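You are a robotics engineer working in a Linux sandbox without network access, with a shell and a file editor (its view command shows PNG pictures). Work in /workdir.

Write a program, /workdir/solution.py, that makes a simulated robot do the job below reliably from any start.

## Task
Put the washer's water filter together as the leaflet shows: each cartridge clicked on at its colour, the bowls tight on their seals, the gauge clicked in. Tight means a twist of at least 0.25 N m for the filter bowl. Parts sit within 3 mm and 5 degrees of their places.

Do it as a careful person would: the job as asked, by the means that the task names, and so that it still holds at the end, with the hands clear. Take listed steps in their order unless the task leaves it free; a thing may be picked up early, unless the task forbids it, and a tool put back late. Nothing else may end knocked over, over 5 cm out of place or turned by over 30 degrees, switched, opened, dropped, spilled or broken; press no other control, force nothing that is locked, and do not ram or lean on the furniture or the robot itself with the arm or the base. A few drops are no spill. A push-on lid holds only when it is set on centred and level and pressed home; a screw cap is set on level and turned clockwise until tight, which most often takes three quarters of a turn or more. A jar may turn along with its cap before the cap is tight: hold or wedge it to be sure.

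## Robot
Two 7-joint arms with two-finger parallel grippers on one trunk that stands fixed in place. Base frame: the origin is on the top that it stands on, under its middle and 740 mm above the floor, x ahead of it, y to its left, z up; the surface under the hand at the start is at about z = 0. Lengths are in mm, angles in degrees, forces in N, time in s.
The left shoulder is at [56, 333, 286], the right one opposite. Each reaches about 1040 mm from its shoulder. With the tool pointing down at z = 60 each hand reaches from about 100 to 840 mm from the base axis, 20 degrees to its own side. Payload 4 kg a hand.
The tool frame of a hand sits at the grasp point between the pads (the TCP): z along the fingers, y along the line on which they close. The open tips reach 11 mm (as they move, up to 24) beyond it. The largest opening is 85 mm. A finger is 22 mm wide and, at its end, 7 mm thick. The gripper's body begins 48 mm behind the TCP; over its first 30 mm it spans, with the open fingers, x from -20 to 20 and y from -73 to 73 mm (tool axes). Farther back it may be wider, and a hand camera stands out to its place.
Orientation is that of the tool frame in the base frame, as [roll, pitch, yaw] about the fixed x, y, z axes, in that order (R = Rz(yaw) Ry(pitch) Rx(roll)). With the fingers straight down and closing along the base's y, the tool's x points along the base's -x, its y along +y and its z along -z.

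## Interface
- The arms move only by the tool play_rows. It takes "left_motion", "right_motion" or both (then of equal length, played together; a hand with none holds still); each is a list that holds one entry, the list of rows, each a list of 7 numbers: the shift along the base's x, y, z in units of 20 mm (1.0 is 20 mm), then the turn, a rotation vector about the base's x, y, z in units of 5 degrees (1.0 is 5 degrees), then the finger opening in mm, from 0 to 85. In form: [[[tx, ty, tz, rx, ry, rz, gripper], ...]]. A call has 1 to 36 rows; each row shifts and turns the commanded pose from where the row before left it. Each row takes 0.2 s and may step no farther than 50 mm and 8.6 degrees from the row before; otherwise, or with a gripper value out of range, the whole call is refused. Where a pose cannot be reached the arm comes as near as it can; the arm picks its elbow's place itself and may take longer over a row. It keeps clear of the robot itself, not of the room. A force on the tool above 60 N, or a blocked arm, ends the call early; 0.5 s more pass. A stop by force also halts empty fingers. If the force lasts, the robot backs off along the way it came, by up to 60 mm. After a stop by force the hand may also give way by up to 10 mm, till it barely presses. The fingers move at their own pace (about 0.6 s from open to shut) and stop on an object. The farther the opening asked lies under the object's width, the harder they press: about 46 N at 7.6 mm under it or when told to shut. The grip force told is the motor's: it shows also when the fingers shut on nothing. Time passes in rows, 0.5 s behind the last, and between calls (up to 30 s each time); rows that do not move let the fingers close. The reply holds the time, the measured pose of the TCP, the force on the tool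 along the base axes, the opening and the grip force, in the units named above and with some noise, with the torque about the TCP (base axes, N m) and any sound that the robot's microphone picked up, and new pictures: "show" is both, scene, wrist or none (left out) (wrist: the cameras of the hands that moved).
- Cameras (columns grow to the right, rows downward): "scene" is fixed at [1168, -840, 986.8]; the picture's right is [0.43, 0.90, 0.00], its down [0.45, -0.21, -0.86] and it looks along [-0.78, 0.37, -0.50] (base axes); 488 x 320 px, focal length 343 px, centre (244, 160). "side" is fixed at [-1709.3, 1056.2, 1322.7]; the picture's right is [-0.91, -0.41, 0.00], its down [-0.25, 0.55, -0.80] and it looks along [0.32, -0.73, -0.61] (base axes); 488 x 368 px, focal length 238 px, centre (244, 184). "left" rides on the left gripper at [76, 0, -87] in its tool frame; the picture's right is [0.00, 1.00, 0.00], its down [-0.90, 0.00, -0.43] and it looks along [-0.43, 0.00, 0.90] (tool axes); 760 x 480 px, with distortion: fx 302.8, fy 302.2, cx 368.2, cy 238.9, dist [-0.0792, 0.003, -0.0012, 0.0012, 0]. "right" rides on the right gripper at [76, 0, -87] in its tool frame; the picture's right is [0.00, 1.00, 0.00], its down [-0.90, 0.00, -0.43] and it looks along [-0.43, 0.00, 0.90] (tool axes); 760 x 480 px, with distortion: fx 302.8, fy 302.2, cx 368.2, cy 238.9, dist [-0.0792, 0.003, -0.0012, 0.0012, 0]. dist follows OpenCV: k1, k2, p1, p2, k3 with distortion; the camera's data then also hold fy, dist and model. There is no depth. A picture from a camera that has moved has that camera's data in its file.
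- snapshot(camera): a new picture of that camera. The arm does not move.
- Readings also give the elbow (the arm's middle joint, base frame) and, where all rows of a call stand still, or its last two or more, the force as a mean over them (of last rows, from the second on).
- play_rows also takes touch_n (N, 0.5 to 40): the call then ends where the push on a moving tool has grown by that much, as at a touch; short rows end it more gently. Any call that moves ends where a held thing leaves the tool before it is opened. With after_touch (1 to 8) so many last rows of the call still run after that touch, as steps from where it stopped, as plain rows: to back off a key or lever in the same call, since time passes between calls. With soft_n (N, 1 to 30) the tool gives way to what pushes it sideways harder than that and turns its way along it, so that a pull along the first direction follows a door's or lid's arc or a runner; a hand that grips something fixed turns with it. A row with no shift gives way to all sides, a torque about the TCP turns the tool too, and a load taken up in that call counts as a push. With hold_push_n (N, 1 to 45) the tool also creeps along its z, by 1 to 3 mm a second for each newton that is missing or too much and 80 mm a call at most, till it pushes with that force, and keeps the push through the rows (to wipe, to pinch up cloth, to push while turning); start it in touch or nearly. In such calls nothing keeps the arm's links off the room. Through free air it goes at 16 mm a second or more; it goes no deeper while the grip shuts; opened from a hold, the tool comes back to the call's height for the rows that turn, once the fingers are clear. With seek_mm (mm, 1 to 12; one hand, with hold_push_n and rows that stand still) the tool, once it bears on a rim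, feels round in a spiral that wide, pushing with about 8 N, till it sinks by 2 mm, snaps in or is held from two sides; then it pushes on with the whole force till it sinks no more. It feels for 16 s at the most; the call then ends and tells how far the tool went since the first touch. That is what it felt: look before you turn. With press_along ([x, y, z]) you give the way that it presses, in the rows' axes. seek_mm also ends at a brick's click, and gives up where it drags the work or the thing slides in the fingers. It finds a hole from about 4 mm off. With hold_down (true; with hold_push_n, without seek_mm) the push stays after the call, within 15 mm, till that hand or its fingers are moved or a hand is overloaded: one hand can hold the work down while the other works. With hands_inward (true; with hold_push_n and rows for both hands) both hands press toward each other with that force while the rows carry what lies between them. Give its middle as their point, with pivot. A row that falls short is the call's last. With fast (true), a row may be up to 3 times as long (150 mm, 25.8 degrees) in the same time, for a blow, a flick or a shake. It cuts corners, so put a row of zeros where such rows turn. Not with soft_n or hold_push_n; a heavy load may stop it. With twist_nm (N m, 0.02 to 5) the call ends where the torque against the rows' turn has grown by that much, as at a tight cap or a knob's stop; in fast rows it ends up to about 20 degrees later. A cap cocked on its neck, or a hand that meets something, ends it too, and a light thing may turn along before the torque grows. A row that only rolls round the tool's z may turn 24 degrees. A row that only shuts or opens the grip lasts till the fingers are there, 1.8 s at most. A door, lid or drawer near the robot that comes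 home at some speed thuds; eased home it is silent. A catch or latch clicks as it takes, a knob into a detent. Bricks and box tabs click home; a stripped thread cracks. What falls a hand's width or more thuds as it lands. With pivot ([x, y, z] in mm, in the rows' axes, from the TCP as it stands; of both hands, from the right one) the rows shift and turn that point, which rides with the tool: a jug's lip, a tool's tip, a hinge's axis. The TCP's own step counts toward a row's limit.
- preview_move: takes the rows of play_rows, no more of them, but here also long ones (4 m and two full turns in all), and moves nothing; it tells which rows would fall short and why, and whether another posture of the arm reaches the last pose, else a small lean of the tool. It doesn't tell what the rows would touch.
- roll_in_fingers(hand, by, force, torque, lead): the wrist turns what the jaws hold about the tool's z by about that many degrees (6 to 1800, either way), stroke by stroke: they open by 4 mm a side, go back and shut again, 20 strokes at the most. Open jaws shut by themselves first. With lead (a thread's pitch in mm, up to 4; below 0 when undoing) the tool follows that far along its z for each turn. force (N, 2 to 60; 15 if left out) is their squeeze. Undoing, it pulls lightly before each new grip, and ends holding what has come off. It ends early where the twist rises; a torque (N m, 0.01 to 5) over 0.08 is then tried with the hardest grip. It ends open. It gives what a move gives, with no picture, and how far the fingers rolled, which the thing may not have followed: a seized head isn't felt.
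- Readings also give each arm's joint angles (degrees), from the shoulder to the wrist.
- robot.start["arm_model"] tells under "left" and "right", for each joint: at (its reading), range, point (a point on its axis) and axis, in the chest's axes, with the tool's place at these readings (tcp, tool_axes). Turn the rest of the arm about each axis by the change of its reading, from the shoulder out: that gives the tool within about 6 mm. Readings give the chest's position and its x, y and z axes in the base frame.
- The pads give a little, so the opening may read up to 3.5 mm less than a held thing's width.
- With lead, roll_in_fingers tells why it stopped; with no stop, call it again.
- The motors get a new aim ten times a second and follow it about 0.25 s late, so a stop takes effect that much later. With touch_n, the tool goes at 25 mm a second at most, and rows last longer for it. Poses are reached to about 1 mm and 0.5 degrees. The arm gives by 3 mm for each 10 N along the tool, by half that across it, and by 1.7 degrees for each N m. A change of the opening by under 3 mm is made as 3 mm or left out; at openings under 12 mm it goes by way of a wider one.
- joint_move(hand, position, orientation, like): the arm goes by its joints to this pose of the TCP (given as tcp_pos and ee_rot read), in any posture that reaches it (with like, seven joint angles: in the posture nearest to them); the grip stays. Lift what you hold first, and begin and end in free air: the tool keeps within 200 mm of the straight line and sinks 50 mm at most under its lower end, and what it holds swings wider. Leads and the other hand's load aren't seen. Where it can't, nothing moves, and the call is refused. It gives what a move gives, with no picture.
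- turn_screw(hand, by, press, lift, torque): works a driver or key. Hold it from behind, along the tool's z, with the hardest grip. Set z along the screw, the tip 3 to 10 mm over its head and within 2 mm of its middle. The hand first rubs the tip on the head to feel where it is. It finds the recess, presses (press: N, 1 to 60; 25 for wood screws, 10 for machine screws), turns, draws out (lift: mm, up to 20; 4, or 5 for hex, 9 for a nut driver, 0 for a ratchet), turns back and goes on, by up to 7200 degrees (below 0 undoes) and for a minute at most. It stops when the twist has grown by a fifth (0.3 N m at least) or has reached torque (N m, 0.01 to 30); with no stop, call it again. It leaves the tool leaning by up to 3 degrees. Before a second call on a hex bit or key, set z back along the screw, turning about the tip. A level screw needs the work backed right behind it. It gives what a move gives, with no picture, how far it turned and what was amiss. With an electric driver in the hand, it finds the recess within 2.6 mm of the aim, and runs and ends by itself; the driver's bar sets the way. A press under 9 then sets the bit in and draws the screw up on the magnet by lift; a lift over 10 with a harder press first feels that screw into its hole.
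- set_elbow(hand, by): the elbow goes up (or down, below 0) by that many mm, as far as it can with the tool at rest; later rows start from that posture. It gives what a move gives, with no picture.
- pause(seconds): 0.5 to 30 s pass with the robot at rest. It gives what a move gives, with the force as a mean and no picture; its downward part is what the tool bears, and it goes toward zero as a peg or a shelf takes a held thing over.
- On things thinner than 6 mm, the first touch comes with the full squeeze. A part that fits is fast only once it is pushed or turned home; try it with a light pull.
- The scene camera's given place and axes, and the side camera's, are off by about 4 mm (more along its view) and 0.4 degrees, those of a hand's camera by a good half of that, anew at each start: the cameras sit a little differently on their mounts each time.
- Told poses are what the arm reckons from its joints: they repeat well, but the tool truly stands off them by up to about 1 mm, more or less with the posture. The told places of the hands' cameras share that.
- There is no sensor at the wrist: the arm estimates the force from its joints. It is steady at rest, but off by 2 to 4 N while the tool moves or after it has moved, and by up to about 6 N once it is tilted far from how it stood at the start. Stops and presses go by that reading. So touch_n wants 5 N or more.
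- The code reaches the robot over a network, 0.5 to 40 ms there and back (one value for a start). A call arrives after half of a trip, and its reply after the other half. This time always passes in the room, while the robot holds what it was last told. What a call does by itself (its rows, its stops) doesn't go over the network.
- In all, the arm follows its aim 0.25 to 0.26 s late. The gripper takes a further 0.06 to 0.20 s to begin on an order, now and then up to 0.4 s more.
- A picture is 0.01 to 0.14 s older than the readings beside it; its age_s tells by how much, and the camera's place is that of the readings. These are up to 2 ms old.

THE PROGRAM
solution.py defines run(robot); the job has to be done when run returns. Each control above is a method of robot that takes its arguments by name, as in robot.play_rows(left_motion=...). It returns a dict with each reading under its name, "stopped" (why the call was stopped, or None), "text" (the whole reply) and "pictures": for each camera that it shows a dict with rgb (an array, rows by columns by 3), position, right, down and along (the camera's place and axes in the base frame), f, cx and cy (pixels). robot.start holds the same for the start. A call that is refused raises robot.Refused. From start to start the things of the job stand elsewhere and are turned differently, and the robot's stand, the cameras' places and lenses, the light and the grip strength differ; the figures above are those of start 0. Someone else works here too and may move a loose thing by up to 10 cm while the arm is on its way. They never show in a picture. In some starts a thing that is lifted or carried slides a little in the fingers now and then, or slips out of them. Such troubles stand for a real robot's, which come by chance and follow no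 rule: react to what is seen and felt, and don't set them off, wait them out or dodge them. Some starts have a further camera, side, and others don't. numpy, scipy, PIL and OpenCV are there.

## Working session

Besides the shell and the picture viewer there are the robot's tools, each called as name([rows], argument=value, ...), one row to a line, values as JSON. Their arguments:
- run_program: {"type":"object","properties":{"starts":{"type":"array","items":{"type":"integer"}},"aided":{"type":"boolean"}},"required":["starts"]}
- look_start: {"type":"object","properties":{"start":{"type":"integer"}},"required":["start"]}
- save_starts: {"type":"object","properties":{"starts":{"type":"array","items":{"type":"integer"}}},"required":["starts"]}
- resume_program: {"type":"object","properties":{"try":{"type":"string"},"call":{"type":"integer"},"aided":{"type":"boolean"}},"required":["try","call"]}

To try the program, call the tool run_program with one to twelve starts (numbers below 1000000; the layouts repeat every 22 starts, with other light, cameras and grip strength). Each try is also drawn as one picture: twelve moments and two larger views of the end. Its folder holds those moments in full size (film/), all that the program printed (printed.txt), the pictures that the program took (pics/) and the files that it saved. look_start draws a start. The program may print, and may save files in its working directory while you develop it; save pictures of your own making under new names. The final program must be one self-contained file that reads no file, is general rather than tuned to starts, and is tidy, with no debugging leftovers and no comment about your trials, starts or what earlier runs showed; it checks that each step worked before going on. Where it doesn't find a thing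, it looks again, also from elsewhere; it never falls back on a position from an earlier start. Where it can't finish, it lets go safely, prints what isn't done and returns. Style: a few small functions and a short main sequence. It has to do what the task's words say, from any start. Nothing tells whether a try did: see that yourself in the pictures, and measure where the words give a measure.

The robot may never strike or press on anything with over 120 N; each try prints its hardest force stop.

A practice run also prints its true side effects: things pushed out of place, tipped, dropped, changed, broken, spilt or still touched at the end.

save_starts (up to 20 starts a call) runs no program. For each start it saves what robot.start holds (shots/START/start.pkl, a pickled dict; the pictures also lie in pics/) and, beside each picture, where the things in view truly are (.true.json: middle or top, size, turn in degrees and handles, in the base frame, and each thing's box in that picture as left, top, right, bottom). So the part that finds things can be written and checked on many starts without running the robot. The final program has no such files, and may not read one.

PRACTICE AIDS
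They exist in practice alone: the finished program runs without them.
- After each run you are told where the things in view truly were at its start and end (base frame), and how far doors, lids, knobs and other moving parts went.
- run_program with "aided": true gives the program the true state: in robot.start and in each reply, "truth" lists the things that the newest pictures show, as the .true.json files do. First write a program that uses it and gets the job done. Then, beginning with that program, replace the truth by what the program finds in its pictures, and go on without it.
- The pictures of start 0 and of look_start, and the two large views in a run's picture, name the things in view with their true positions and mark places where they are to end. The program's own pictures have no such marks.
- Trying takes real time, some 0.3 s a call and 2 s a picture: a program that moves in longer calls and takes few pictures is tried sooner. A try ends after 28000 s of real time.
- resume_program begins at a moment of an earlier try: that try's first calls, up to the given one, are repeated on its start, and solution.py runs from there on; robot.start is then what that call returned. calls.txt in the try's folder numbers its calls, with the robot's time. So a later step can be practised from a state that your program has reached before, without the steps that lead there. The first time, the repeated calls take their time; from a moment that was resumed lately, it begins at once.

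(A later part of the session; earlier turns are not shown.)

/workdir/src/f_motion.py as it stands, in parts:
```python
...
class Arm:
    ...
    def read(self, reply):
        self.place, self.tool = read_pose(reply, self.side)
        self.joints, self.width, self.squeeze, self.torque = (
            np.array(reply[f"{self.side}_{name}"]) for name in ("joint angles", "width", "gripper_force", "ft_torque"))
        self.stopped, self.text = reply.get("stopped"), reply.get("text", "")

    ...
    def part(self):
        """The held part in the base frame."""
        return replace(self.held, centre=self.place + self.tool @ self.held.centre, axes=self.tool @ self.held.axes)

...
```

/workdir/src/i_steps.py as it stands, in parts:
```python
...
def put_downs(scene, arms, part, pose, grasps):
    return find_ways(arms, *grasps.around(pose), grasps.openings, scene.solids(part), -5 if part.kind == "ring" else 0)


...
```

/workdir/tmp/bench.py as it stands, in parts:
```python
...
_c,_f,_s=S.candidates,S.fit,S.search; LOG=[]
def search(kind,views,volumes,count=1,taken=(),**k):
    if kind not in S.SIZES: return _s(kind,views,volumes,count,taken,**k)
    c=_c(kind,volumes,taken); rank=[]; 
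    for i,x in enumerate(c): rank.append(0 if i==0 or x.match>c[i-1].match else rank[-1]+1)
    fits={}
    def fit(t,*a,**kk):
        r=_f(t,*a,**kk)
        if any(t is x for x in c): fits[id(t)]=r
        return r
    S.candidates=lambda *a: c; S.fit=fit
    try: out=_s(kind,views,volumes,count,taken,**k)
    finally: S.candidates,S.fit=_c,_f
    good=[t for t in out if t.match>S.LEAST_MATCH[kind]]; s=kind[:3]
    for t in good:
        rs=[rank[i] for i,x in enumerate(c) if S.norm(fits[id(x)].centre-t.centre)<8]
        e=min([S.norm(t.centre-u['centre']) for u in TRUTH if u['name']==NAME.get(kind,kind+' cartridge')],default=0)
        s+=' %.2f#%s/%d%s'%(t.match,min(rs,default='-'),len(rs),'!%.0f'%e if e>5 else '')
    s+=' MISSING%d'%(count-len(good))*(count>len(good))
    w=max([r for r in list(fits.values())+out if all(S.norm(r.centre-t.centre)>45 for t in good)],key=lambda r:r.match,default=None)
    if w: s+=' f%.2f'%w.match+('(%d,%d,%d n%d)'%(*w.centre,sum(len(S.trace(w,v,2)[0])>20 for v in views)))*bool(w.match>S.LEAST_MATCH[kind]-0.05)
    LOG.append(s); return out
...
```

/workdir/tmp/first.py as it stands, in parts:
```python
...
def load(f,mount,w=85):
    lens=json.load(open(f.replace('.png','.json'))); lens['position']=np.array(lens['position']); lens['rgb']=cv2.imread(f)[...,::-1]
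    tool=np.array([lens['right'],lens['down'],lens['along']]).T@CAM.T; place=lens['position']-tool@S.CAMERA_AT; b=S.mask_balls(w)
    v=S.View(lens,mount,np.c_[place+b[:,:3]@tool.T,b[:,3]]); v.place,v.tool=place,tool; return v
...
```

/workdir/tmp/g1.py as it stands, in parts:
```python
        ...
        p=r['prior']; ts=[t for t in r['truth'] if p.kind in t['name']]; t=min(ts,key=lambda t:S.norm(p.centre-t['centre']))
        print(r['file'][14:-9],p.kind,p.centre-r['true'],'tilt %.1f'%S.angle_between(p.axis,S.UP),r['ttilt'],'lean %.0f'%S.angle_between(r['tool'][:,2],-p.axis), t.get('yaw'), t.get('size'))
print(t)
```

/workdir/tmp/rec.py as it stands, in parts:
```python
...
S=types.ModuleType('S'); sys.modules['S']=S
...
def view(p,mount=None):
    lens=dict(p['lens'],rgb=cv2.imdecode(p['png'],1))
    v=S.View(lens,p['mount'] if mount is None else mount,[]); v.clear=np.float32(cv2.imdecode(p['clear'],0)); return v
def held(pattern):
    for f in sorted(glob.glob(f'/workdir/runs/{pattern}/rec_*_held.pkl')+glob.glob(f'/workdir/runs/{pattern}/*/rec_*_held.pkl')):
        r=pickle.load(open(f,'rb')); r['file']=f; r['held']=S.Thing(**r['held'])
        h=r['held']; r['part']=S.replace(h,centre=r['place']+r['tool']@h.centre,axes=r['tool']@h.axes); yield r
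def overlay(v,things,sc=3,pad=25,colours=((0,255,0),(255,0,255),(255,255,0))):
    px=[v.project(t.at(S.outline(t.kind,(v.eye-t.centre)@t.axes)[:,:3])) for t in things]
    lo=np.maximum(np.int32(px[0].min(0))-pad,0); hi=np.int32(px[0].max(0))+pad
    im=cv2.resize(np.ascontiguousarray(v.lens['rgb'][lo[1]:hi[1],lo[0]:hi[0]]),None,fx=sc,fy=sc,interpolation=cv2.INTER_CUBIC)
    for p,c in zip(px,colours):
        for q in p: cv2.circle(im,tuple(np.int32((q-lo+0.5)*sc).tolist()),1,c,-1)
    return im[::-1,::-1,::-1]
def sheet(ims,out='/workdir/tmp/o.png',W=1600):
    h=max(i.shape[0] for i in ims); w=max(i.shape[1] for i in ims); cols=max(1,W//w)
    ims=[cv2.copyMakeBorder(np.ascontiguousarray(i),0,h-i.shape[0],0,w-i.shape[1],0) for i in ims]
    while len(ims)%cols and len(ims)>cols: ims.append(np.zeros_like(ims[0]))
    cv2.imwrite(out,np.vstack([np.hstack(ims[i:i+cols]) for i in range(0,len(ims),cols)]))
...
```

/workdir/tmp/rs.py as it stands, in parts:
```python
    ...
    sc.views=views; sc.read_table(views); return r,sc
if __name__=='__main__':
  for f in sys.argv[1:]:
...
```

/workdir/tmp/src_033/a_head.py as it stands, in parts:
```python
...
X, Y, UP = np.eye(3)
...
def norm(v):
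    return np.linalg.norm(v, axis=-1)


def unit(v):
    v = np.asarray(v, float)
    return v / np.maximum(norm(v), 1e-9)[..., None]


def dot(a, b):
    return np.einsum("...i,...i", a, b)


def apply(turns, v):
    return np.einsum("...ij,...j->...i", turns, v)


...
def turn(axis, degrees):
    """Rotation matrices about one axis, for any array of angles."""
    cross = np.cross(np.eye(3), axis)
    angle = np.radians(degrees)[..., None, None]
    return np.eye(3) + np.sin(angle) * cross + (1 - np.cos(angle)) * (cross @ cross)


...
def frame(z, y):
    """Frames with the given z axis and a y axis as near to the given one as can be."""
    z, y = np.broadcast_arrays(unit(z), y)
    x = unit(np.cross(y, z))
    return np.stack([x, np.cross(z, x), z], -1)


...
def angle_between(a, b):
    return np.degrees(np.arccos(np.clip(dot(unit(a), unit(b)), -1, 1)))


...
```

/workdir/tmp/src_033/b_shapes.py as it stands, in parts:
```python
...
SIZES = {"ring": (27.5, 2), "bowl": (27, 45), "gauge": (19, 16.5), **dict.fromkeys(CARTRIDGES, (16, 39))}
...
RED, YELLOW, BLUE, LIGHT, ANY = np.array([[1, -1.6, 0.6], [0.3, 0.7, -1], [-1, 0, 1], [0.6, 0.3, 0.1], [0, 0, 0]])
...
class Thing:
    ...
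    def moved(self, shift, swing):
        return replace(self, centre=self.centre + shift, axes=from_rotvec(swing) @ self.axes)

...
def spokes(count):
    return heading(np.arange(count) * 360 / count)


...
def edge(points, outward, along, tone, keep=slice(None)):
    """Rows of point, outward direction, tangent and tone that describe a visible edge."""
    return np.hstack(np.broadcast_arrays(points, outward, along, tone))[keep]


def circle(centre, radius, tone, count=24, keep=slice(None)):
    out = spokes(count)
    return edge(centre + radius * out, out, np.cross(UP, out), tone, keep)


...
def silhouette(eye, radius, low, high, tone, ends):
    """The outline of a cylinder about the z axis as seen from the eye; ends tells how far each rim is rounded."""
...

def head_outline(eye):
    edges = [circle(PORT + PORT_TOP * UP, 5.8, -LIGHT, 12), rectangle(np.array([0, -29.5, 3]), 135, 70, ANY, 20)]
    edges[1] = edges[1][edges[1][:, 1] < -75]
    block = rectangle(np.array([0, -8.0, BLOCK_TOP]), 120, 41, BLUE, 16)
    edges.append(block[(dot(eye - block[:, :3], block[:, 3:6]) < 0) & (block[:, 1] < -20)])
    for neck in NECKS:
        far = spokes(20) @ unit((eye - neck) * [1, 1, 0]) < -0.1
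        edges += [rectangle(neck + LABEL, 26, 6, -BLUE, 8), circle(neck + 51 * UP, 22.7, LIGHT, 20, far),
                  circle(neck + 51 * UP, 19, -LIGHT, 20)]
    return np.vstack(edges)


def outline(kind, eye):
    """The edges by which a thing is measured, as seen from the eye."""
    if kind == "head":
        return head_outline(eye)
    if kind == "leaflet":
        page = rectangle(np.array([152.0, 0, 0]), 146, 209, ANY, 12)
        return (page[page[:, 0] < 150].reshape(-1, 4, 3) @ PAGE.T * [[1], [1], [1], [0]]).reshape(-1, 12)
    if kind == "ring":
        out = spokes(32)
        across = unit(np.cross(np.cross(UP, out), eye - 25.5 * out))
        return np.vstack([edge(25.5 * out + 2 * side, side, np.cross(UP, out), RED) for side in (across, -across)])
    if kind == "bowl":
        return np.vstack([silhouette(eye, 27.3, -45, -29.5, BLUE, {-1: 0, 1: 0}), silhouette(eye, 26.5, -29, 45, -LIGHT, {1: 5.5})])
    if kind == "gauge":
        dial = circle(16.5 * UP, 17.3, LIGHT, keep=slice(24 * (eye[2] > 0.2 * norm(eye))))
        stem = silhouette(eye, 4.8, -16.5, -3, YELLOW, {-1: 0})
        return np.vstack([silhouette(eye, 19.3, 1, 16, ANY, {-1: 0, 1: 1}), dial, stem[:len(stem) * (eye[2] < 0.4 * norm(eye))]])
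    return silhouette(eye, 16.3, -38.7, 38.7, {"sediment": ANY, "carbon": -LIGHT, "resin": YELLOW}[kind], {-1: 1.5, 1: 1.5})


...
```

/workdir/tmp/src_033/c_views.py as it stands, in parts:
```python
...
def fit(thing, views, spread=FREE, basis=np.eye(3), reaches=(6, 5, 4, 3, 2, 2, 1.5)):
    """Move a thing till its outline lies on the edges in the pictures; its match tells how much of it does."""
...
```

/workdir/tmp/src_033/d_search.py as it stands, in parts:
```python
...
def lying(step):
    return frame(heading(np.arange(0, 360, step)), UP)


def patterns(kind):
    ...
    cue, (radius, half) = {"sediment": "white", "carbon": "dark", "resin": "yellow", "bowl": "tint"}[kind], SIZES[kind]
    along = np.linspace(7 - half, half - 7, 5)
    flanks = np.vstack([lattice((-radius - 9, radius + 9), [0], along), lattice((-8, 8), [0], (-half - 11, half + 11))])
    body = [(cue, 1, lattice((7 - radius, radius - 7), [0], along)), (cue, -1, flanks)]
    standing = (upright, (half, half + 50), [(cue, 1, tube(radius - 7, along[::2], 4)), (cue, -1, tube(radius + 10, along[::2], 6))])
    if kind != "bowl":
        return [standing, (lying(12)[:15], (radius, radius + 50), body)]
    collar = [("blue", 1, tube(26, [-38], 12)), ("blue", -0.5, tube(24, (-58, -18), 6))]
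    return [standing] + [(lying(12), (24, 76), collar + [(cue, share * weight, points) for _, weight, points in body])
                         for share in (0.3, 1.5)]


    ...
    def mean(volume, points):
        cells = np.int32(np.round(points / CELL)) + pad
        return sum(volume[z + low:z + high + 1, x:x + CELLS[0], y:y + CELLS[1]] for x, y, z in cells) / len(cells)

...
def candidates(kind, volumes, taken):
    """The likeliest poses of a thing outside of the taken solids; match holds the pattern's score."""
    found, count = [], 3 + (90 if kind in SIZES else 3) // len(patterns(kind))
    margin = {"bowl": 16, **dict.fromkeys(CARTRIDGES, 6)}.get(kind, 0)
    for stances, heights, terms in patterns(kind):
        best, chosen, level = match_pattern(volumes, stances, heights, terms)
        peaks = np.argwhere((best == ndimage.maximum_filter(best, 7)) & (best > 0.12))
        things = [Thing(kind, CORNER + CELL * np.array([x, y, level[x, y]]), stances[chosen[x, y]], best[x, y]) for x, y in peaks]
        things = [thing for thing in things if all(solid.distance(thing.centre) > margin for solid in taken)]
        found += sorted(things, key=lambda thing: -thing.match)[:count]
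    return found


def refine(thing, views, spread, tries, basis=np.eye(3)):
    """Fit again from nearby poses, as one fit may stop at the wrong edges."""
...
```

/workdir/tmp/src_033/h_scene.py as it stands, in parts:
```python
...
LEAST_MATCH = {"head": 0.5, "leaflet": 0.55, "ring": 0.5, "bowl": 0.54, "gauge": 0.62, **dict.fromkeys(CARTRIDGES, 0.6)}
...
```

```bash
cd /workdir && sed -n '1270,1474p' runs/034_start76/printed.txt | grep "#10\(0[7-9]\|1[0-9]\|2[0-9]\|3[0-9]\) " | grep -v " jm " | cut -c1-330 | sed -n '1p;9,28p'; ls runs/034_start76/rec_10[01]*; cat tmp/rec.py; ls tmp/*.py | tr '\n' ' '
```

```text
  #1007 rows[0.0, 0.0, 0.0]r0o0 r t2678 p[324.2, -372.2, 34.2] F[-0.6, -0.4, 5.7] Tz-0.22 w52.8/45.3  
  #1019 rows[0.4, -0.2, -15.6]r0o0 touc7 r t2700 p[137.8, -12.0, 125.9] F[0.9, -1.0, 2.2] Tz-0.18 w52.8/45.0  
  #1020 rows[0.0, 0.0, 0.0]r0o0 hold8 r t2702 p[137.8, -12.0, 119.1] F[-1.8, -1.1, 7.9] Tz-0.11 w52.8/45.8  
  #1021 rows[0.0, 0.0, 0.0]r0o63 r t2704 p[137.9, -12.2, 119.0] F[-1.4, -0.2, 2.0] Tz-0.12 w62.7/0.0  
  #1022 rows[-0.2, 0.2, 109.6]r0o63 r t2705 p[138.1, -12.7, 227.1] F[0.3, -1.1, 0.4] Tz0.03 w62.7/0.0  
  #1023 rows[0.0, 0.0, 0.0]r0o66 r t2707 p[138.0, -12.5, 226.8] F[0.2, -1.1, 0.5] Tz0.03 w65.7/0.1  
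  #1025 snap right
  #1026 rows[-0.7, 0.9, -69.7]r0o66 touc12 r t2712 p[141.1, -7.6, 175.4] F[1.6, 0.4, 2.8] Tz-0.14 w65.7/0.0  
  #1027 rows[0.4, -0.2, -40.4]r0o66 touc7 r t2714 p[141.5, -7.7, 134.9] F[0.8, 0.0, 3.7] Tz-0.03 w65.7/0.0  
  #1028 rows[0.0, 0.0, 0.0]r135o66 r t2716 p[141.2, -7.4, 134.8] F[-0.2, 0.6, 1.6] Tz0.02 w65.7/0.0  
  #1029 rows[0.3, -0.4, 0.2]r0o66 r t2717 p[141.6, -7.9, 135.4] F[-0.6, 0.5, 0.7] Tz-0.04 w65.7/0.0  
  #1030 rows[0.0, 0.0, 0.0]r0o50 r t2718 p[141.7, -7.8, 135.3] F[-0.6, 0.3, 1.2] Tz-0.05 w53.7/17.0  
  #1031 rows[0.0, 0.0, 0.0]r270o50 hold8 twis0.35 r t2727 p[141.4, -7.5, 135.0] F[-1.4, -1.4, 7.9] Tz0.0 w53.7/17.0  
  #1032 rows[0.0, 0.0, 0.0]r6o50 r t2729 p[141.7, -7.5, 135.0] F[-1.4, -2.0, 6.3] Tz-0.13 w53.7/16.9  
  #1033 rows[0.0, 0.0, 0.0]r0o50 r t2730 p[141.7, -7.5, 135.0] F[-1.4, -2.0, 6.3] Tz-0.17 w53.7/16.7  
  #1034 rows[0.0, 0.0, 0.0]r0o66 r t2731 p[141.6, -7.6, 135.0] F[0.6, -2.0, 1.3] Tz-0.17 w66.3/0.0  
  #1035 rows[0.0, 0.0, 0.0]r0o66 r t2732 p[141.7, -7.6, 135.0] F[0.6, -2.0, 1.2] Tz-0.16 w66.3/0.0  
  #1036 rows[0.0, 0.0, 0.0]r276o66 r t2737 p[141.7, -7.7, 132.9] F[0.4, -0.4, 1.9] Tz-0.01 w66.3/0.1  
  #1037 rows[-0.2, -0.1, 2.1]r0o66 r t2737 p[141.7, -7.7, 135.0] F[0.6, -0.9, 2.1] Tz-0.01 w66.3/0.1  
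  #1038 rows[0.0, 0.0, 0.0]r0o49 r t2739 p[141.4, -8.0, 135.1] F[0.6, -0.5, 2.1] Tz0.0 w54.0/22.5  
  #1039 rows[0.0, 0.0, 0.0]r270o49 hold8 twis0.35 r t2746 p[141.5, -7.5, 133.9] F[1.2, -2.8, 6.7] Tz-0.06 w53.1/20.9  
runs/034_start76/rec_1009_held.pkl
runs/034_start76/rec_1014_held.pkl
runs/034_start76/rec_1017_held.pkl
import sys,glob,pickle,numpy as np,cv2
sys.path.insert(0,'/workdir')
import types
S=types.ModuleType('S'); sys.modules['S']=S
exec(compile(''.join(open(f).read() for f in sorted(glob.glob('/workdir/src/*.py'))),'S','exec'),S.__dict__)
np.set_printoptions(precision=1,suppress=True,linewidth=200)
def view(p,mount=None):
    lens=dict(p['lens'],rgb=cv2.imdecode(p['png'],1))
    v=S.View(lens,p['mount'] if mount is None else mount,[]); v.clear=np.float32(cv2.imdecode(p['clear'],0)); return v
def held(pattern):
    for f in sorted(glob.glob(f'/workdir/runs/{pattern}/rec_*_held.pkl')+glob.glob(f'/workdir/runs/{pattern}/*/rec_*_held.pkl')):
        r=pickle.load(open(f,'rb')); r['file']=f; r['held']=S.Thing(**r['held'])
        h=r['held']; r['part']=S.replace(h,centre=r['place']+r['tool']@h.centre,axes=r['tool']@h.axes); yield r
def overlay(v,things,sc=3,pad=25,colours=((0,255,0),(255,0,255),(255,255,0))):
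    px=[v.project(t.at(S.outline(t.kind,(v.eye-t.centre)@t.axes)[:,:3])) for t in things]
    lo=np.maximum(np.int32(px[0].min(0))-pad,0); hi=np.int32(px[0].max(0))+pad
    im=cv2.resize(np.ascontiguousarray(v.lens['rgb'][lo[1]:hi[1],lo[0]:hi[0]]),None,fx=sc,fy=sc,interpolation=cv2.INTER_CUBIC)
    for p,c in zip(px,colours):
        for q in p: cv2.circle(im,tuple(np.int32((q-lo+0.5)*sc).tolist()),1,c,-1)
    return im[::-1,::-1,::-1]
def sheet(ims,out='/workdir/tmp/o.png',W=1600):
    h=max(i.shape[0] for i in ims); w=max(i.shape[1] for i in ims); cols=max(1,W//w)
    ims=[cv2.copyMakeBorder(np.ascontiguousarray(i),0,h-i.shape[0],0,w-i.shape[1],0) for i in ims]
    while len(ims)%cols and len(ims)>cols: ims.append(np.zeros_like(ims[0]))
    cv2.imwrite(out,np.vstack([np.hstack(ims[i:i+cols]) for i in range(0,len(ims),cols)]))
def priors(pattern='018*'):
    """records with the pose from the pick, centred between the pads"""
    out=[]; last=None
    for r in held(pattern):
        key=(r['file'].split('/')[3],r['held'].kind)
        if last is None or key!=last[0] or r['n']-last[1]>16: base=r['held']
        last=key,r['n']
        h=base
        if h.kind!='ring':
            h=S.replace(h,centre=h.centre*[1,0,1],axes=S.frame(h.axis*[1,0,1],S.Y))
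        r['prior']=S.replace(h,centre=r['place']+r['tool']@h.centre,axes=r['tool']@h.axes); r['v']=view(r['view'])
        ts=[t for t in r['truth'] if h.kind in t['name']]
        t=min(ts,key=lambda t:S.norm(r['prior'].centre-t['centre'])); r['true']=np.array(t['centre']); r['ttilt']=t['tilt']
        out.append(r)
    return out
tmp/b5.py tmp/bench.py tmp/camlib.py tmp/crop.py tmp/data.py tmp/f_motion_rrt.py tmp/first.py tmp/fithead.py tmp/g1.py tmp/g2.py tmp/g3.py tmp/lay.py tmp/leaf.py tmp/mkres.py tmp/mock.py tmp/mont.py tmp/moves.py tmp/pic.py tmp/plan.py tmp/r2.py tmp/rec.py tmp/ring.py tmp/ring2.py tmp/ringpicks.py tmp/ringpicks2.py tmp/ringpicks3.py tmp/route.py tmp/rs.py tmp/s5.py tmp/seekz.py tmp/sheet.py tmp/slips.py tmp/sum.py tmp/t1.py tmp/t2.py tmp/t3.py tmp/t4.py tmp/t5.py tmp/t6.py tmp/t7.py tmp/t8.py tmp/tw.py tmp/v1.py tmp/w1.py tmp/w10.py tmp/w11.py tmp/w12.py tmp/w2.py tmp/w3.py tmp/w4.py tmp/w5.py tmp/w6.py tmp/w7.py tmp/w8.py tmp/w9.py tmp/x1.py tmp/x2.py tmp/x3.py tmp/x4.py tmp/x5.py tmp/y1.py 
```

```bash
cd /workdir/tmp && cat > y2.py <<'EOF'
from rec import *
rs=[r for r in held('034_start76') if r['n'] in (1009,1014,1017)]
base=rs[0]['held']; ims=[]
for r in rs:
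    v=view(r['view']); prior=S.replace(base,centre=r['place']+r['tool']@base.centre,axes=r['tool']@base.axes)
    spread=np.array((4,0.6,4,0.5,6,0.5))
    still=S.fit(prior,[v],spread/12,r['tool'],reaches=(2,1.5,1.5)); slid=S.fit(prior,[v],spread,r['tool']); ref=S.refine(slid,[v],2*spread,12,r['tool'])
    t=min([t for t in r['truth'] if 'bowl' in t['name']],key=lambda t:S.norm(prior.centre-t['centre']))
    for n,x in (('still',still),('slid',slid),('ref',ref)): print(r['n'],n,'%.2f'%x.match,x.centre-t['centre'],'tilt %.1f'%S.angle_between(x.axis,S.UP),t['tilt'])
    ims.append(overlay(v,[prior,ref],sc=2))
sheet(ims)
EOF
timeout 200 python3 y2.py
```

```text
1009 still 0.68 [-0.   1.1 -1.4] tilt 88.4 90
1009 slid 0.87 [-0.3  5.7  0.3] tilt 79.5 90
1009 ref 0.87 [-0.3  5.7  0.3] tilt 79.5 90
1014 still 0.42 [ 0.1  0.1 -2.2] tilt 9.8 10
1014 slid 0.60 [-5.  -6.1 -6.9] tilt 19.8 10
1014 ref 0.67 [-3.8 -7.  -7.3] tilt 19.3 10
1017 still 0.50 [-0.6 -0.6 -2.3] tilt 9.8 10
1017 slid 0.60 [-4.6 -5.4 -6.3] tilt 20.3 10
1017 ref 0.65 [ 1.2  0.3 -5.1] tilt 14.5 10
```

View /workdir/tmp/o.png

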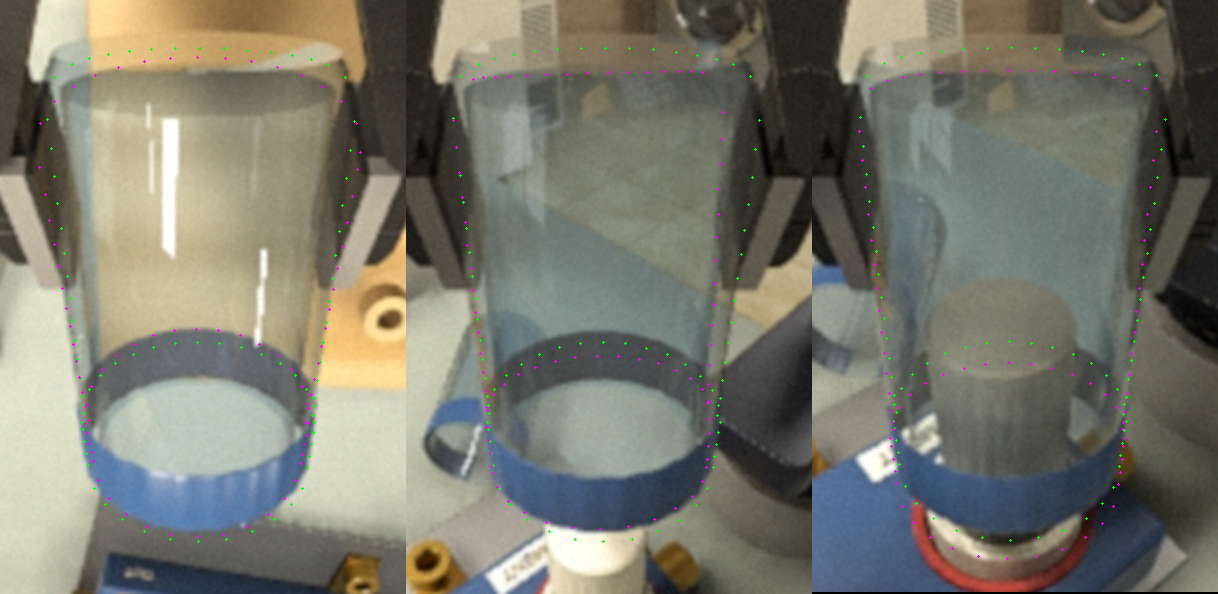

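```bash
cd /workdir && cat > tmp/y3.py <<'EOF'
import re, glob
import collections
n=collections.Counter()
for f in sorted(glob.glob('runs/0[123]*/printed.txt')):
    L=open(f).read().split('\n'); seq=[]
    def flush():
        if seq:
            kind=seq[0][0]; n[kind]+=1
            tools=[s[4] for s in seq]
            bad=any(abs(min(s[2],180-s[2])-min(s[3],180-s[3]))>3.5 or max(map(abs,s[1]))>3.5 for s in seq)
            if bad or len(set(tools))>1: print(f[5:-12],kind,' | '.join('m%s e%s t%.0f/%.0f%s'%(s[5],s[1],s[2],s[3],'*'*(i>0 and s[4]!=seq[i-1][4])) for i,s in enumerate(seq)).replace(', ',','))
        seq.clear()
    for l in L:
        if l.startswith('== pick_up'): flush()
        m=re.match(r'   > held (\w+) m(\S+) at\[.*?\] tilt(\S+) err\[(.*?)\] truetilt(\d+) in tool (.*)',l)
        if m and m[1]!='ring': seq.append((m[1],[round(float(x)) for x in m[4].split()],float(m[3]),float(m[5]),m[6],m[2]))
    flush()
print(n)
EOF
python3 tmp/y3.py | cut -c1-200 | tail -40
```

```text
017_start0 resin m1.00 e[0,1,0] t2/0 | m1.00 e[-1,0,0] t1/2* | m1.00 e[-2,0,0] t1/2*
017_start0 sediment m0.98 e[0,0,-2] t92/90 | m0.96 e[-1,0,-1] t3/2* | m0.93 e[-2,0,-1] t0/6*
017_start0 carbon m0.91 e[0,1,-1] t93/90 | m1.00 e[-1,0,1] t0/3* | m1.00 e[-1,-1,0] t0/3*
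017_start0 bowl m0.86 e[-2,2,4] t88/90 | m0.90 e[1,1,1] t5/2* | m0.80 e[0,1,1] t0/3*
017_start0 bowl m0.72 e[1,-1,2] t86/90 | m0.77 e[3,-1,1] t2/4* | m0.64 e[-2,0,-1] t8/6*
017_start0 bowl m0.79 e[0,0,3] t83/90 | m0.90 e[0,3,-1] t0/7* | m0.70 e[0,3,-1] t2/6*
018_start25 bowl m0.82 e[-1,1,-2] t94/90 | m0.82 e[-1,3,2] t0/5 | m0.82 e[-1,3,2] t0/5
018_start25 gauge m0.86 e[5,4,5] t4/0 | m0.86 e[-1,-6,4] t0/4 | m0.89 e[-2,-5,4] t7/5*
018_start25 gauge m0.79 e[4,17,-10] t11/67 | m0.66 e[10,66,-14] t16/97*
018_start3 bowl m0.78 e[3,1,1] t6/0 | m0.78 e[4,1,2] t0/6 | m0.78 e[4,1,2] t0/6
018_start3 bowl m0.90 e[-1,0,-1] t95/90 | m0.90 e[-1,-2,1] t0/5 | m0.90 e[-1,-1,1] t0/5
018_start3 gauge m0.80 e[-1,0,0] t0/0 | m0.80 e[1,1,0] t0/0 | m0.92 e[-2,-5,4] t1/0*
018_start3 gauge m0.81 e[2,9,-3] t1/67 | m0.81 e[2,9,-2] t0/67
018_start9 carbon m0.84 e[-1,-1,0] t90/90 | m0.84 e[0,-1,1] t0/0 | m1.00 e[2,1,-1] t1/0*
018_start9 sediment m0.95 e[0,-1,1] t98/97 | m0.96 e[-1,-1,0] t3/0* | m0.96 e[-1,-1,0] t0/4
018_start9 bowl m0.73 e[2,4,0] t80/83 | m0.85 e[1,-2,-2] t2/3* | m0.85 e[1,-2,-1] t0/5
018_start9 bowl m0.68 e[1,-1,-2] t94/90 | m0.68 e[-1,2,1] t0/4 | m0.68 e[0,2,1] t0/4
018_start9 gauge m0.94 e[3,4,5] t4/0 | m0.94 e[-1,-7,4] t0/4 | m0.87 e[-1,-5,4] t7/4*
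018_start9 gauge m0.72 e[1,8,-10] t24/81
023_start5 bowl m0.66 e[1,2,0] t90/90 | m0.78 e[0,0,1] t1/1* | m0.78 e[0,0,0] t0/0
023_start7 gauge m0.84 e[2,0,-1] t90/90 | m0.97 e[3,-2,2] t6/0* | m0.97 e[2,-2,1] t0/7
024_start23 bowl m0.72 e[-4,-3,-6] t84/83 | m0.72 e[-6,-4,-5] t0/3 | m0.72 e[-6,-4,-6] t0/3
024_start23 bowl m0.78 e[1,-1,2] t98/98 | m0.78 e[0,-2,2] t0/0 | m0.93 e[0,-1,1] t1/1*
024_start31 bowl m0.78 e[1,1,0] t88/89 | m0.78 e[-1,-2,0] t0/1 | m0.63 e[2,-1,-2] t6/1*
024_start32 sediment m0.86 e[-4,0,1] t90/91
024_start32 sediment m0.98 e[1,1,4] t90/90 | m0.98 e[3,-2,2] t0/1 | m0.98 e[3,-2,2] t0/1
024_start32 bowl m0.74 e[-1,1,0] t0/0 | m0.61 e[0,1,1] t0/0* | m0.61 e[0,1,1] t0/1
024_start47 bowl m0.70 e[0,1,0] t0/0 | m0.70 e[0,0,0] t0/4 | m0.70 e[-1,0,0] t0/4
029_start46 sediment m0.95 e[0,0,0] t90/90 | m0.95 e[1,0,0] t0/0 | m0.88 e[1,-1,0] t2/0*
029_start55 resin m0.96 e[0,3,0] t86/90 | m0.96 e[-2,-2,-2] t0/5 | m0.96 e[-3,-2,-2] t0/5
029_start55 bowl m0.63 e[0,0,0] t0/0 | m0.61 e[2,5,-6] t8/0*
029_start55 bowl m0.74 e[-1,1,-4] t0/0 | m0.74 e[0,-3,-2] t0/0
033_start46 bowl m0.91 e[0,-1,-1] t94/90
033_start51 carbon m1.00 e[-1,0,0] t90/90 | m1.00 e[0,0,0] t6/3* | m1.00 e[0,0,0] t0/3
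034_start70 resin m1.00 e[0,1,2] t90/86
034_start70 resin m1.00 e[0,2,0] t90/90 | m1.00 e[2,2,1] t0/4 | m1.00 e[2,1,0] t0/4
034_start70 sediment m0.99 e[1,1,4] t90/90
034_start72 sediment m0.78 e[-1,2,8] t78/90 | m0.78 e[7,0,4] t0/168 | m0.78 e[6,0,3] t0/168 | m0.78 e[8,0,4] t0/170 | m0.78 e[7,0,3] t0/170
034_start76 bowl m0.87 e[0,6,0] t80/90 | m0.87 e[2,1,-6] t0/10 | m0.87 e[1,1,-6] t0/10
Counter({'bowl': 74, 'sediment': 45, 'resin': 37, 'carbon': 34, 'gauge': 17})
```

```bash
cd /workdir/tmp
cat > y4.py <<'EOF'
from rec import *
out=[]
for pat in ('018*','02*','03*'):
    for r in held(pat):
        if r['held'].kind!='bowl' or not r['truth']: continue
        ts=[t for t in r['truth'] if 'filter bowl' in t['name']]
        if not ts: continue
        p=r['part']; t=min(ts,key=lambda t:S.norm(p.centre-t['centre']))
        if S.norm(p.centre-t['centre'])>12: continue
        # true axis: in the plane of the fingers, at the true tilt, nearest to the estimate
        c=S.apply(S.turn(r['tool'][:,1],np.arange(-20,20,.25)),p.axis)
        e=np.abs(S.angle_between(c,S.UP)-t['tilt'])+np.abs(np.arange(-20,20,.25))*0.02
        r['true']=S.Thing('bowl',np.array(t['centre'],float),S.frame(c[e.argmin()],r['tool'][:,1])); r['tt']=t['tilt']
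        out.append({k:(vars(v) if isinstance(v,S.Thing) else v) for k,v in r.items()})
print(len(out), out[0]['truth'][0]); pickle.dump(out,open('bowls.pkl','wb'))
EOF
timeout 250 python3 y4.py
```

```text
169 {'name': 'filter head', 'centre': [270.0, -25.0, 30.0], 'size': [276.0, 140.0, 60.0], 'yaw': -13.0, 'tilt': 0, 'foot_top_z': [0.0, 60.0]}
```

```bash
cd /workdir/tmp && cat > y5.py <<'EOF'
from rec import *
rs=pickle.load(open('bowls.pkl','rb'))
_o=S.outline
def outline(kind,eye):
    return np.vstack([S.circle(z*S.UP,r,S.ANY,36) for z,r in ((-45,27.3),(-29.5,27.3))]+[S.circle(45*S.UP,26.5,S.ANY,18)])
S.outline=outline
ims=[]
for r in rs[3::21]:
    v=view(r['view']); t=S.Thing(**r['true']); t=t
    im=overlay(v,[t],sc=2,pad=10); ims.append(cv2.resize(np.ascontiguousarray(im),None,fx=min(1,480/im.shape[0]),fy=min(1,480/im.shape[0]),interpolation=cv2.INTER_AREA))
sheet(ims,W=1500)
EOF
timeout 250 python3 y5.py
```

```text
(no output)
```

View /workdir/tmp/o.png

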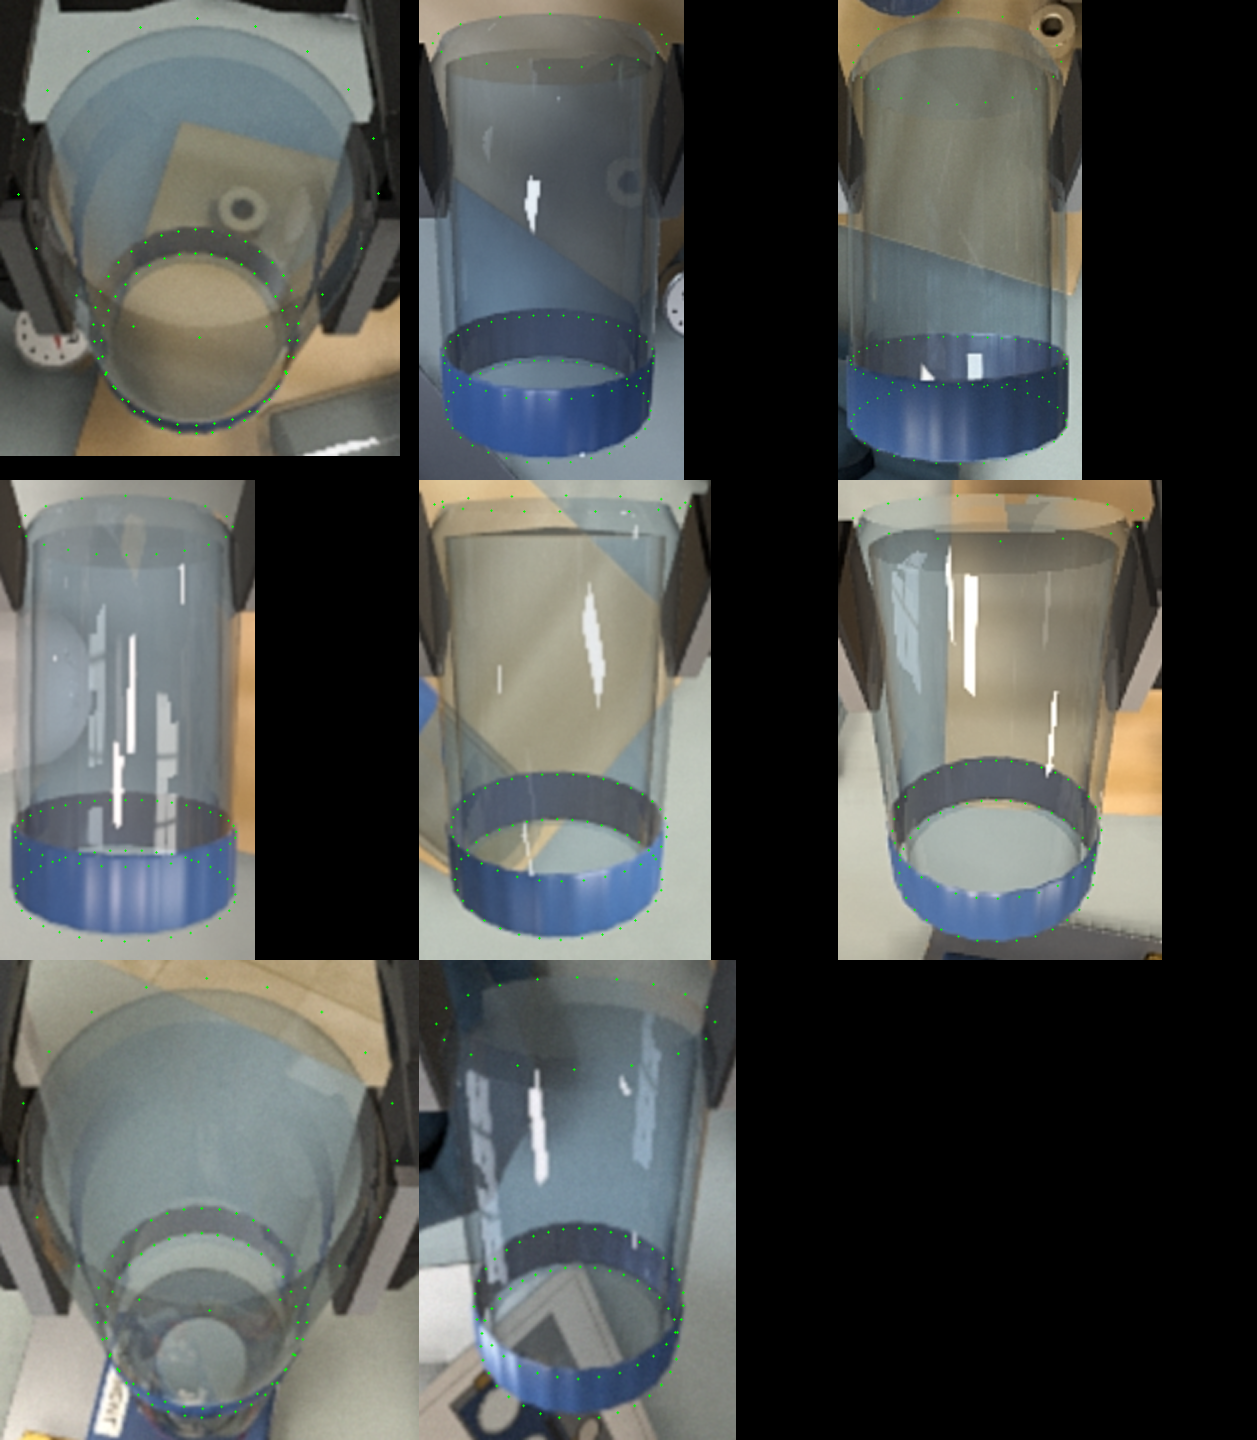

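```bash
cd /workdir/tmp && cat > y6.py <<'EOF'
from rec import *
rs=pickle.load(open('bowls.pkl','rb'))[::2]
for r in rs: r['v']=view(r['view']); r['t']=S.Thing(**r['true'])
_o=S.outline; UP=S.UP
def band(eye,radius,low,high,inner,n=28):
    out=S.spokes(n); rims=[]
    for sign,height in ((-1,low),(1,high)):
        points=radius*out+height*UP; rays=eye-points
        share=-2*radius*S.dot(out,rays)/S.dot(rays[:,:2],rays[:,:2])
        hidden=(share>0)&(np.abs(height+share*rays[:,2]-(low+high)/2)<(high-low)/2+1.5)&(sign*rays[:,2]<0)
        flat=np.abs(S.dot(out,S.unit(rays)))<0.08
        rims.append(S.edge(points,sign*UP,np.cross(UP,out),np.where(share[:,None]>0,inner,S.BLUE),~hidden&~flat))
    return np.vstack(rims)
def make(inner,cav=None,top=-29.5,n=28):
    def outline(kind,eye):
        e=[band(eye,27.3,-45,top,inner,n),S.silhouette(eye,27.3,-45,top,S.BLUE,{}),S.silhouette(eye,26.5,-29,45,-S.LIGHT,{1:5.5})]
        if cav: e.append(S.silhouette(eye,cav[0],20,cav[1],-S.LIGHT,{1:0}))
        return np.vstack(e)
    return outline
V={'old':_o,'dark':make(-S.LIGHT),'mix':make(S.BLUE-S.LIGHT),'mix40':make(S.BLUE-S.LIGHT,n=40),'mix30':make(S.BLUE-S.LIGHT,top=-30),'cav':make(S.BLUE-S.LIGHT,(24,39))}
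spread=np.array((4,0.6,4,0.5,6,0.5))
def bench(name):
    S.outline=V[name]; rng=np.random.default_rng(0); res=[]
    for r in rs:
        for k in (1,1,3):
            j=rng.normal(size=6)*[1.3,0,1.3,0,1.7,0]*k; b=r['tool']
            p=r['t'].moved(b@j[:3],b@j[3:]); s=S.fit(p,[r['v']],spread,b)
            if s.match<0.6: s=S.refine(s,[r['v']],2*spread,12,b)
            e=(s.centre-r['t'].centre)@r['t'].axes
            res.append((k,S.angle_between(s.axis,r['t'].axis),S.norm(np.cross(s.foot-r['t'].foot,r['t'].axis)),e[2],s.match))
    res=np.array(res)
    for k in (1,3):
        a=res[res[:,0]==k]; q=lambda x:np.percentile(x,[50,90,98]).round(1)
        print(name,k,'tilt',q(a[:,1]),'>5: %.2f'%(a[:,1]>5).mean(),'foot',q(a[:,2]),'ax %.1f'%np.median(a[:,3]),q(abs(a[:,3])),'match',np.percentile(a[:,4]*100,[5,50]),flush=True)
if __name__=='__main__':
    for name in V: bench(name)
EOF
timeout 560 python3 y6.py
```

```text
old 1 tilt [ 1.5  5.5 10.4] >5: 0.12 foot [1.2 5.9 8.8] ax 0.7 [1.4 5.  5.6] match [62.6 75.6]
old 3 tilt [ 1.7  7.3 12.2] >5: 0.19 foot [1.4 6.3 9.9] ax 0.7 [ 1.7  5.4 14.9] match [61.9 74. ]
dark 1 tilt [0.8 2.9 9.9] >5: 0.05 foot [1.1 5.6 9.9] ax 0.9 [1.3 3.7 5.9] match [67.1 86. ]
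dark 3 tilt [0.9 4.1 7. ] >5: 0.06 foot [1.1 7.  8.4] ax 0.9 [1.4 3.9 5.8] match [65.5 85.9]
mix 1 tilt [ 0.8  3.3 10.2] >5: 0.06 foot [1.1 5.9 9.6] ax 0.9 [1.3 4.4 6.1] match [68.4 87.6]
mix 3 tilt [1.  4.6 8.3] >5: 0.08 foot [1.2 6.6 8.9] ax 0.9 [1.4 3.9 5.9] match [65.7 85.5]
mix40 1 tilt [ 0.9  2.8 10.1] >5: 0.05 foot [1.1 4.6 9.6] ax 1.0 [1.3 3.  5.9] match [68.5 88.2]
mix40 3 tilt [ 0.9  4.7 14.8] >5: 0.09 foot [1.2 6.1 9.1] ax 1.0 [1.4 3.9 6.9] match [65.4 86.9]
mix30 1 tilt [ 1.   3.8 10.5] >5: 0.07 foot [1.2 5.6 9.6] ax 1.0 [1.4 4.  5.9] match [67.8 86.4]
mix30 3 tilt [1.2 3.7 7. ] >5: 0.09 foot [1.1 6.2 8.8] ax 1.0 [1.5 3.8 5.7] match [67.  85.6]
cav 1 tilt [0.8 1.9 9.3] >5: 0.05 foot [1.2 2.3 6.7] ax 0.9 [1.  1.8 2.6] match [69.3 83.8]
cav 3 tilt [ 0.8  3.4 10.7] >5: 0.07 foot [1.3 4.4 7.5] ax 0.8 [1.  2.8 6.3] match [63.4 81.8]
```

```bash
cd /workdir/tmp && cat > y7.py <<'EOF'
from y6 import *
V.update(dcav=make(-S.LIGHT,(24,39)),dcav40=make(-S.LIGHT,(24,40),n=36),dcav38=make(-S.LIGHT,(24.5,38),n=36))
for n in ('dcav','dcav40','dcav38'): bench(n)
S.outline=V['dcav']; ims=[]
for r in rs:
    s=S.fit(r['t'],[r['v']],spread,r['tool']); a=S.angle_between(s.axis,r['t'].axis)
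    if a>3 or s.match<0.62:
        print(r['file'][14:],'%.1f m%.2f'%(a,s.match),r['tt'],(s.centre-r['t'].centre)@r['t'].axes)
        im=overlay(r['v'],[r['t'],s],sc=2,pad=10); ims.append(cv2.resize(np.ascontiguousarray(im),None,fx=min(1,400/im.shape[0]),fy=min(1,400/im.shape[0]),interpolation=cv2.INTER_AREA))
sheet(ims[:8],W=1500)
EOF
timeout 560 python3 y7.py
```

```text
dcav 1 tilt [0.8 2.7 9.4] >5: 0.05 foot [1.3 2.4 6.8] ax 0.8 [1.  1.9 3.4] match [67.  82.6]
dcav 3 tilt [ 0.8  3.6 11.1] >5: 0.08 foot [1.3 3.7 7.5] ax 0.9 [1.1 2.7 6.4] match [61.8 81.5]
dcav40 1 tilt [0.7 2.3 9.8] >5: 0.05 foot [1.2 2.9 7.4] ax 0.9 [1.1 2.  2.4] match [66.3 81.3]
dcav40 3 tilt [ 0.8  3.2 12.5] >5: 0.08 foot [1.3 3.7 6.6] ax 1.0 [1.3 3.  6.3] match [62.1 80.7]
dcav38 1 tilt [0.9 2.6 9.5] >5: 0.05 foot [1.1 1.7 7.7] ax 1.0 [1.1 1.9 2.6] match [67.9 83.6]
dcav38 3 tilt [1.  2.5 8.7] >5: 0.07 foot [1.1 2.5 6.5] ax 1.0 [1.2 2.2 4. ] match [67.8 81.5]
018_start25/rec_0244_held.pkl 3.9 m0.75 2 [ 2.8 -0.6 -0.6]
018_start25/rec_0454_held.pkl 3.3 m0.75 5 [3.  0.9 1. ]
018_start3/rec_0248_held.pkl 12.8 m0.88 6 [0.6 0.8 2.1]
018_start3/rec_0352_held.pkl 7.6 m0.64 3 [ 3.4  0.3 -2.1]
018_start9/rec_0255_held.pkl 10.6 m0.76 5 [1.  0.2 0.2]
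024_start23/rec_0251_held.pkl 5.1 m0.70 3 [ 1.4 -0.3  0.5]
024_start23/rec_0415_held.pkl 3.8 m0.87 1 [-3.6  1.2  1. ]
024_start32/rec_0438_held.pkl 0.9 m0.60 0 [ 0.6  1.5 -0.3]
024_start47/rec_0411_held.pkl 6.9 m0.87 4 [-0.8  0.3  1.3]
033_start46/rec_1146_held.pkl 6.3 m0.82 105 [-4.9  1.3 -2.2]
```

View /workdir/tmp/o.png

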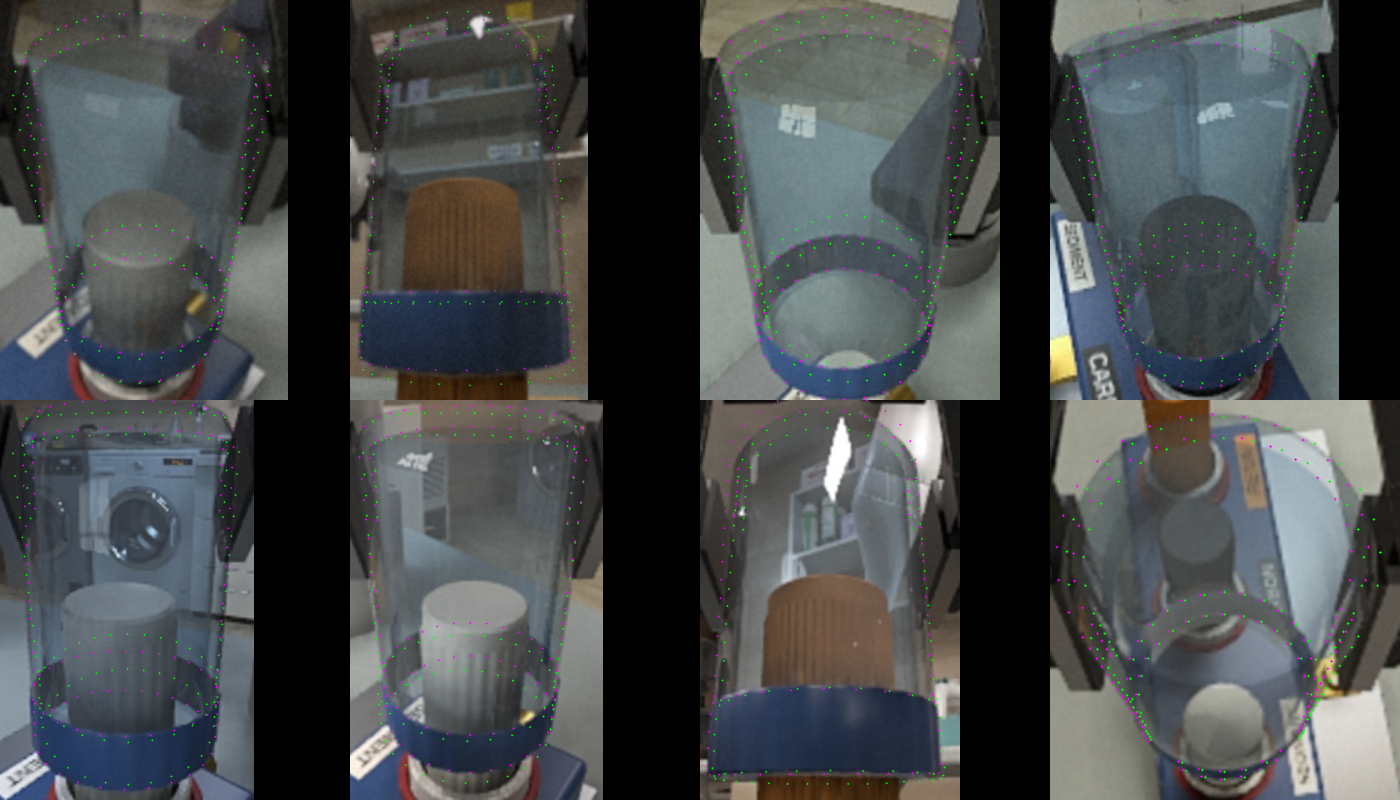

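```bash
cd /workdir && cp -r src tmp/src_035 && python3 - <<'EOF'
p='src/b_shapes.py'
s=open(p).read()
s=s.replace('''def head_outline(eye):''','''def collar_outline(eye, radius=27.3, low=-45, high=-29.5):
    """A bowl's blue collar. Its far side shows dark through the glass, unless the near side hides it."""
    edges, out = [silhouette(eye, radius, low, high, BLUE, {})], spokes(36)
    for end, height in ((-1, low), (1, high)):
        rays = eye - radius * out - height * UP
        through = -2 * radius * dot(out, rays) / dot(rays[:, :2], rays[:, :2])
        hidden = (through > 0) & (np.abs(end * through * rays[:, 2] + (high - low + 1.5) / 2) < (high - low + 1.5) / 2)
        edges.append(edge(eye - rays, end * UP, np.cross(UP, out), np.where(through[:, None] > 0, -LIGHT, BLUE),
                          ~hidden & (np.abs(dot(out, unit(rays))) > 0.08)))
    return np.vstack(edges)


def head_outline(eye):''')
s=s.replace('''        return np.vstack([silhouette(eye, 27.3, -45, -29.5, BLUE, {-1: 0, 1: 0}), silhouette(eye, 26.5, -29, 45, -LIGHT, {1: 5.5})])''',
'''        return np.vstack([collar_outline(eye), silhouette(eye, 26.5, -29, 45, -LIGHT, {1: 5.5}),
                          silhouette(eye, 24.5, 20, 38, -LIGHT, {1: 0})])''')
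open(p,'w').write(s)
p='src/d_search.py'
s=open(p).read()
s=s.replace('''    return [standing] + [(lying(12), (24, 76), collar + [(cue, share * weight, points) for _, weight, points in body])
                         for share in (0.3, 1.5)]''','''    upturned = (upright * [1, -1, -1], standing[1], collar + standing[2])
    return [standing, upturned] + [(lying(12), (24, 76), collar + [(cue, share * weight, points) for _, weight, points in body])
                                   for share in (0.3, 1.5)]''')
s=s.replace("3 + (90 if kind in SIZES else 3) // len","3 + (110 if kind in SIZES else 3) // len")
open(p,'w').write(s)
p='src/i_steps.py'
s=open(p).read()
s=s.replace('-5 if part.kind == "ring" else 0','-10 if part.kind == "ring" else 0')
open(p,'w').write(s)
EOF
cd tmp && cat > benchb.py <<'EOF'
import sys
src=open('bench.py').read().replace("    c=_c(kind,volumes,taken); rank","    if kind!='bowl': return []\n    c=_c(kind,volumes,taken); rank").replace("if t.match>S.LEAST_MATCH[kind]]","if t.match>0.4]")
exec(src)
EOF
ls -d ../runs/02[3-9]* ../runs/03* | tr '\n' ' '; ls ../runs/034_start72/*survey* | tail -12 | tr '\n' ' '
```

```text
../runs/023_start2 ../runs/023_start30 ../runs/023_start5 ../runs/023_start7 ../runs/024_start23 ../runs/024_start28 ../runs/024_start31 ../runs/024_start32 ../runs/024_start47 ../runs/025_start47 ../runs/026_start47 ../runs/027_start11 ../runs/027_start12 ../runs/027_start13 ../runs/027_start14 ../runs/027_start15 ../runs/028_start13 ../runs/028_start44 ../runs/028_start48 ../runs/028_start69 ../runs/029_start46 ../runs/029_start51 ../runs/029_start55 ../runs/030_start55 ../runs/031_start55 ../runs/032_start46 ../runs/033_start46 ../runs/033_start51 ../runs/034_start70 ../runs/034_start72 ../runs/034_start76 ../runs/034_start79 ../runs/035_start11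 ../runs/035_start44 ../runs/034_start72/rec_1139_survey.pkl ../runs/034_start72/rec_1219_survey.pkl ../runs/034_start72/rec_1331_survey.pkl ../runs/034_start72/rec_1458_survey.pkl ../runs/034_start72/rec_1524_survey.pkl ../runs/034_start72/rec_1639_survey.pkl ../runs/034_start72/rec_1684_survey.pkl ../runs/034_start72/rec_1726_survey.pkl ../runs/034_start72/rec_1755_survey.pkl ../runs/034_start72/rec_1795_survey.pkl ../runs/034_start72/rec_1833_survey.pkl ../runs/034_start72/rec_1873_survey.pkl 
```

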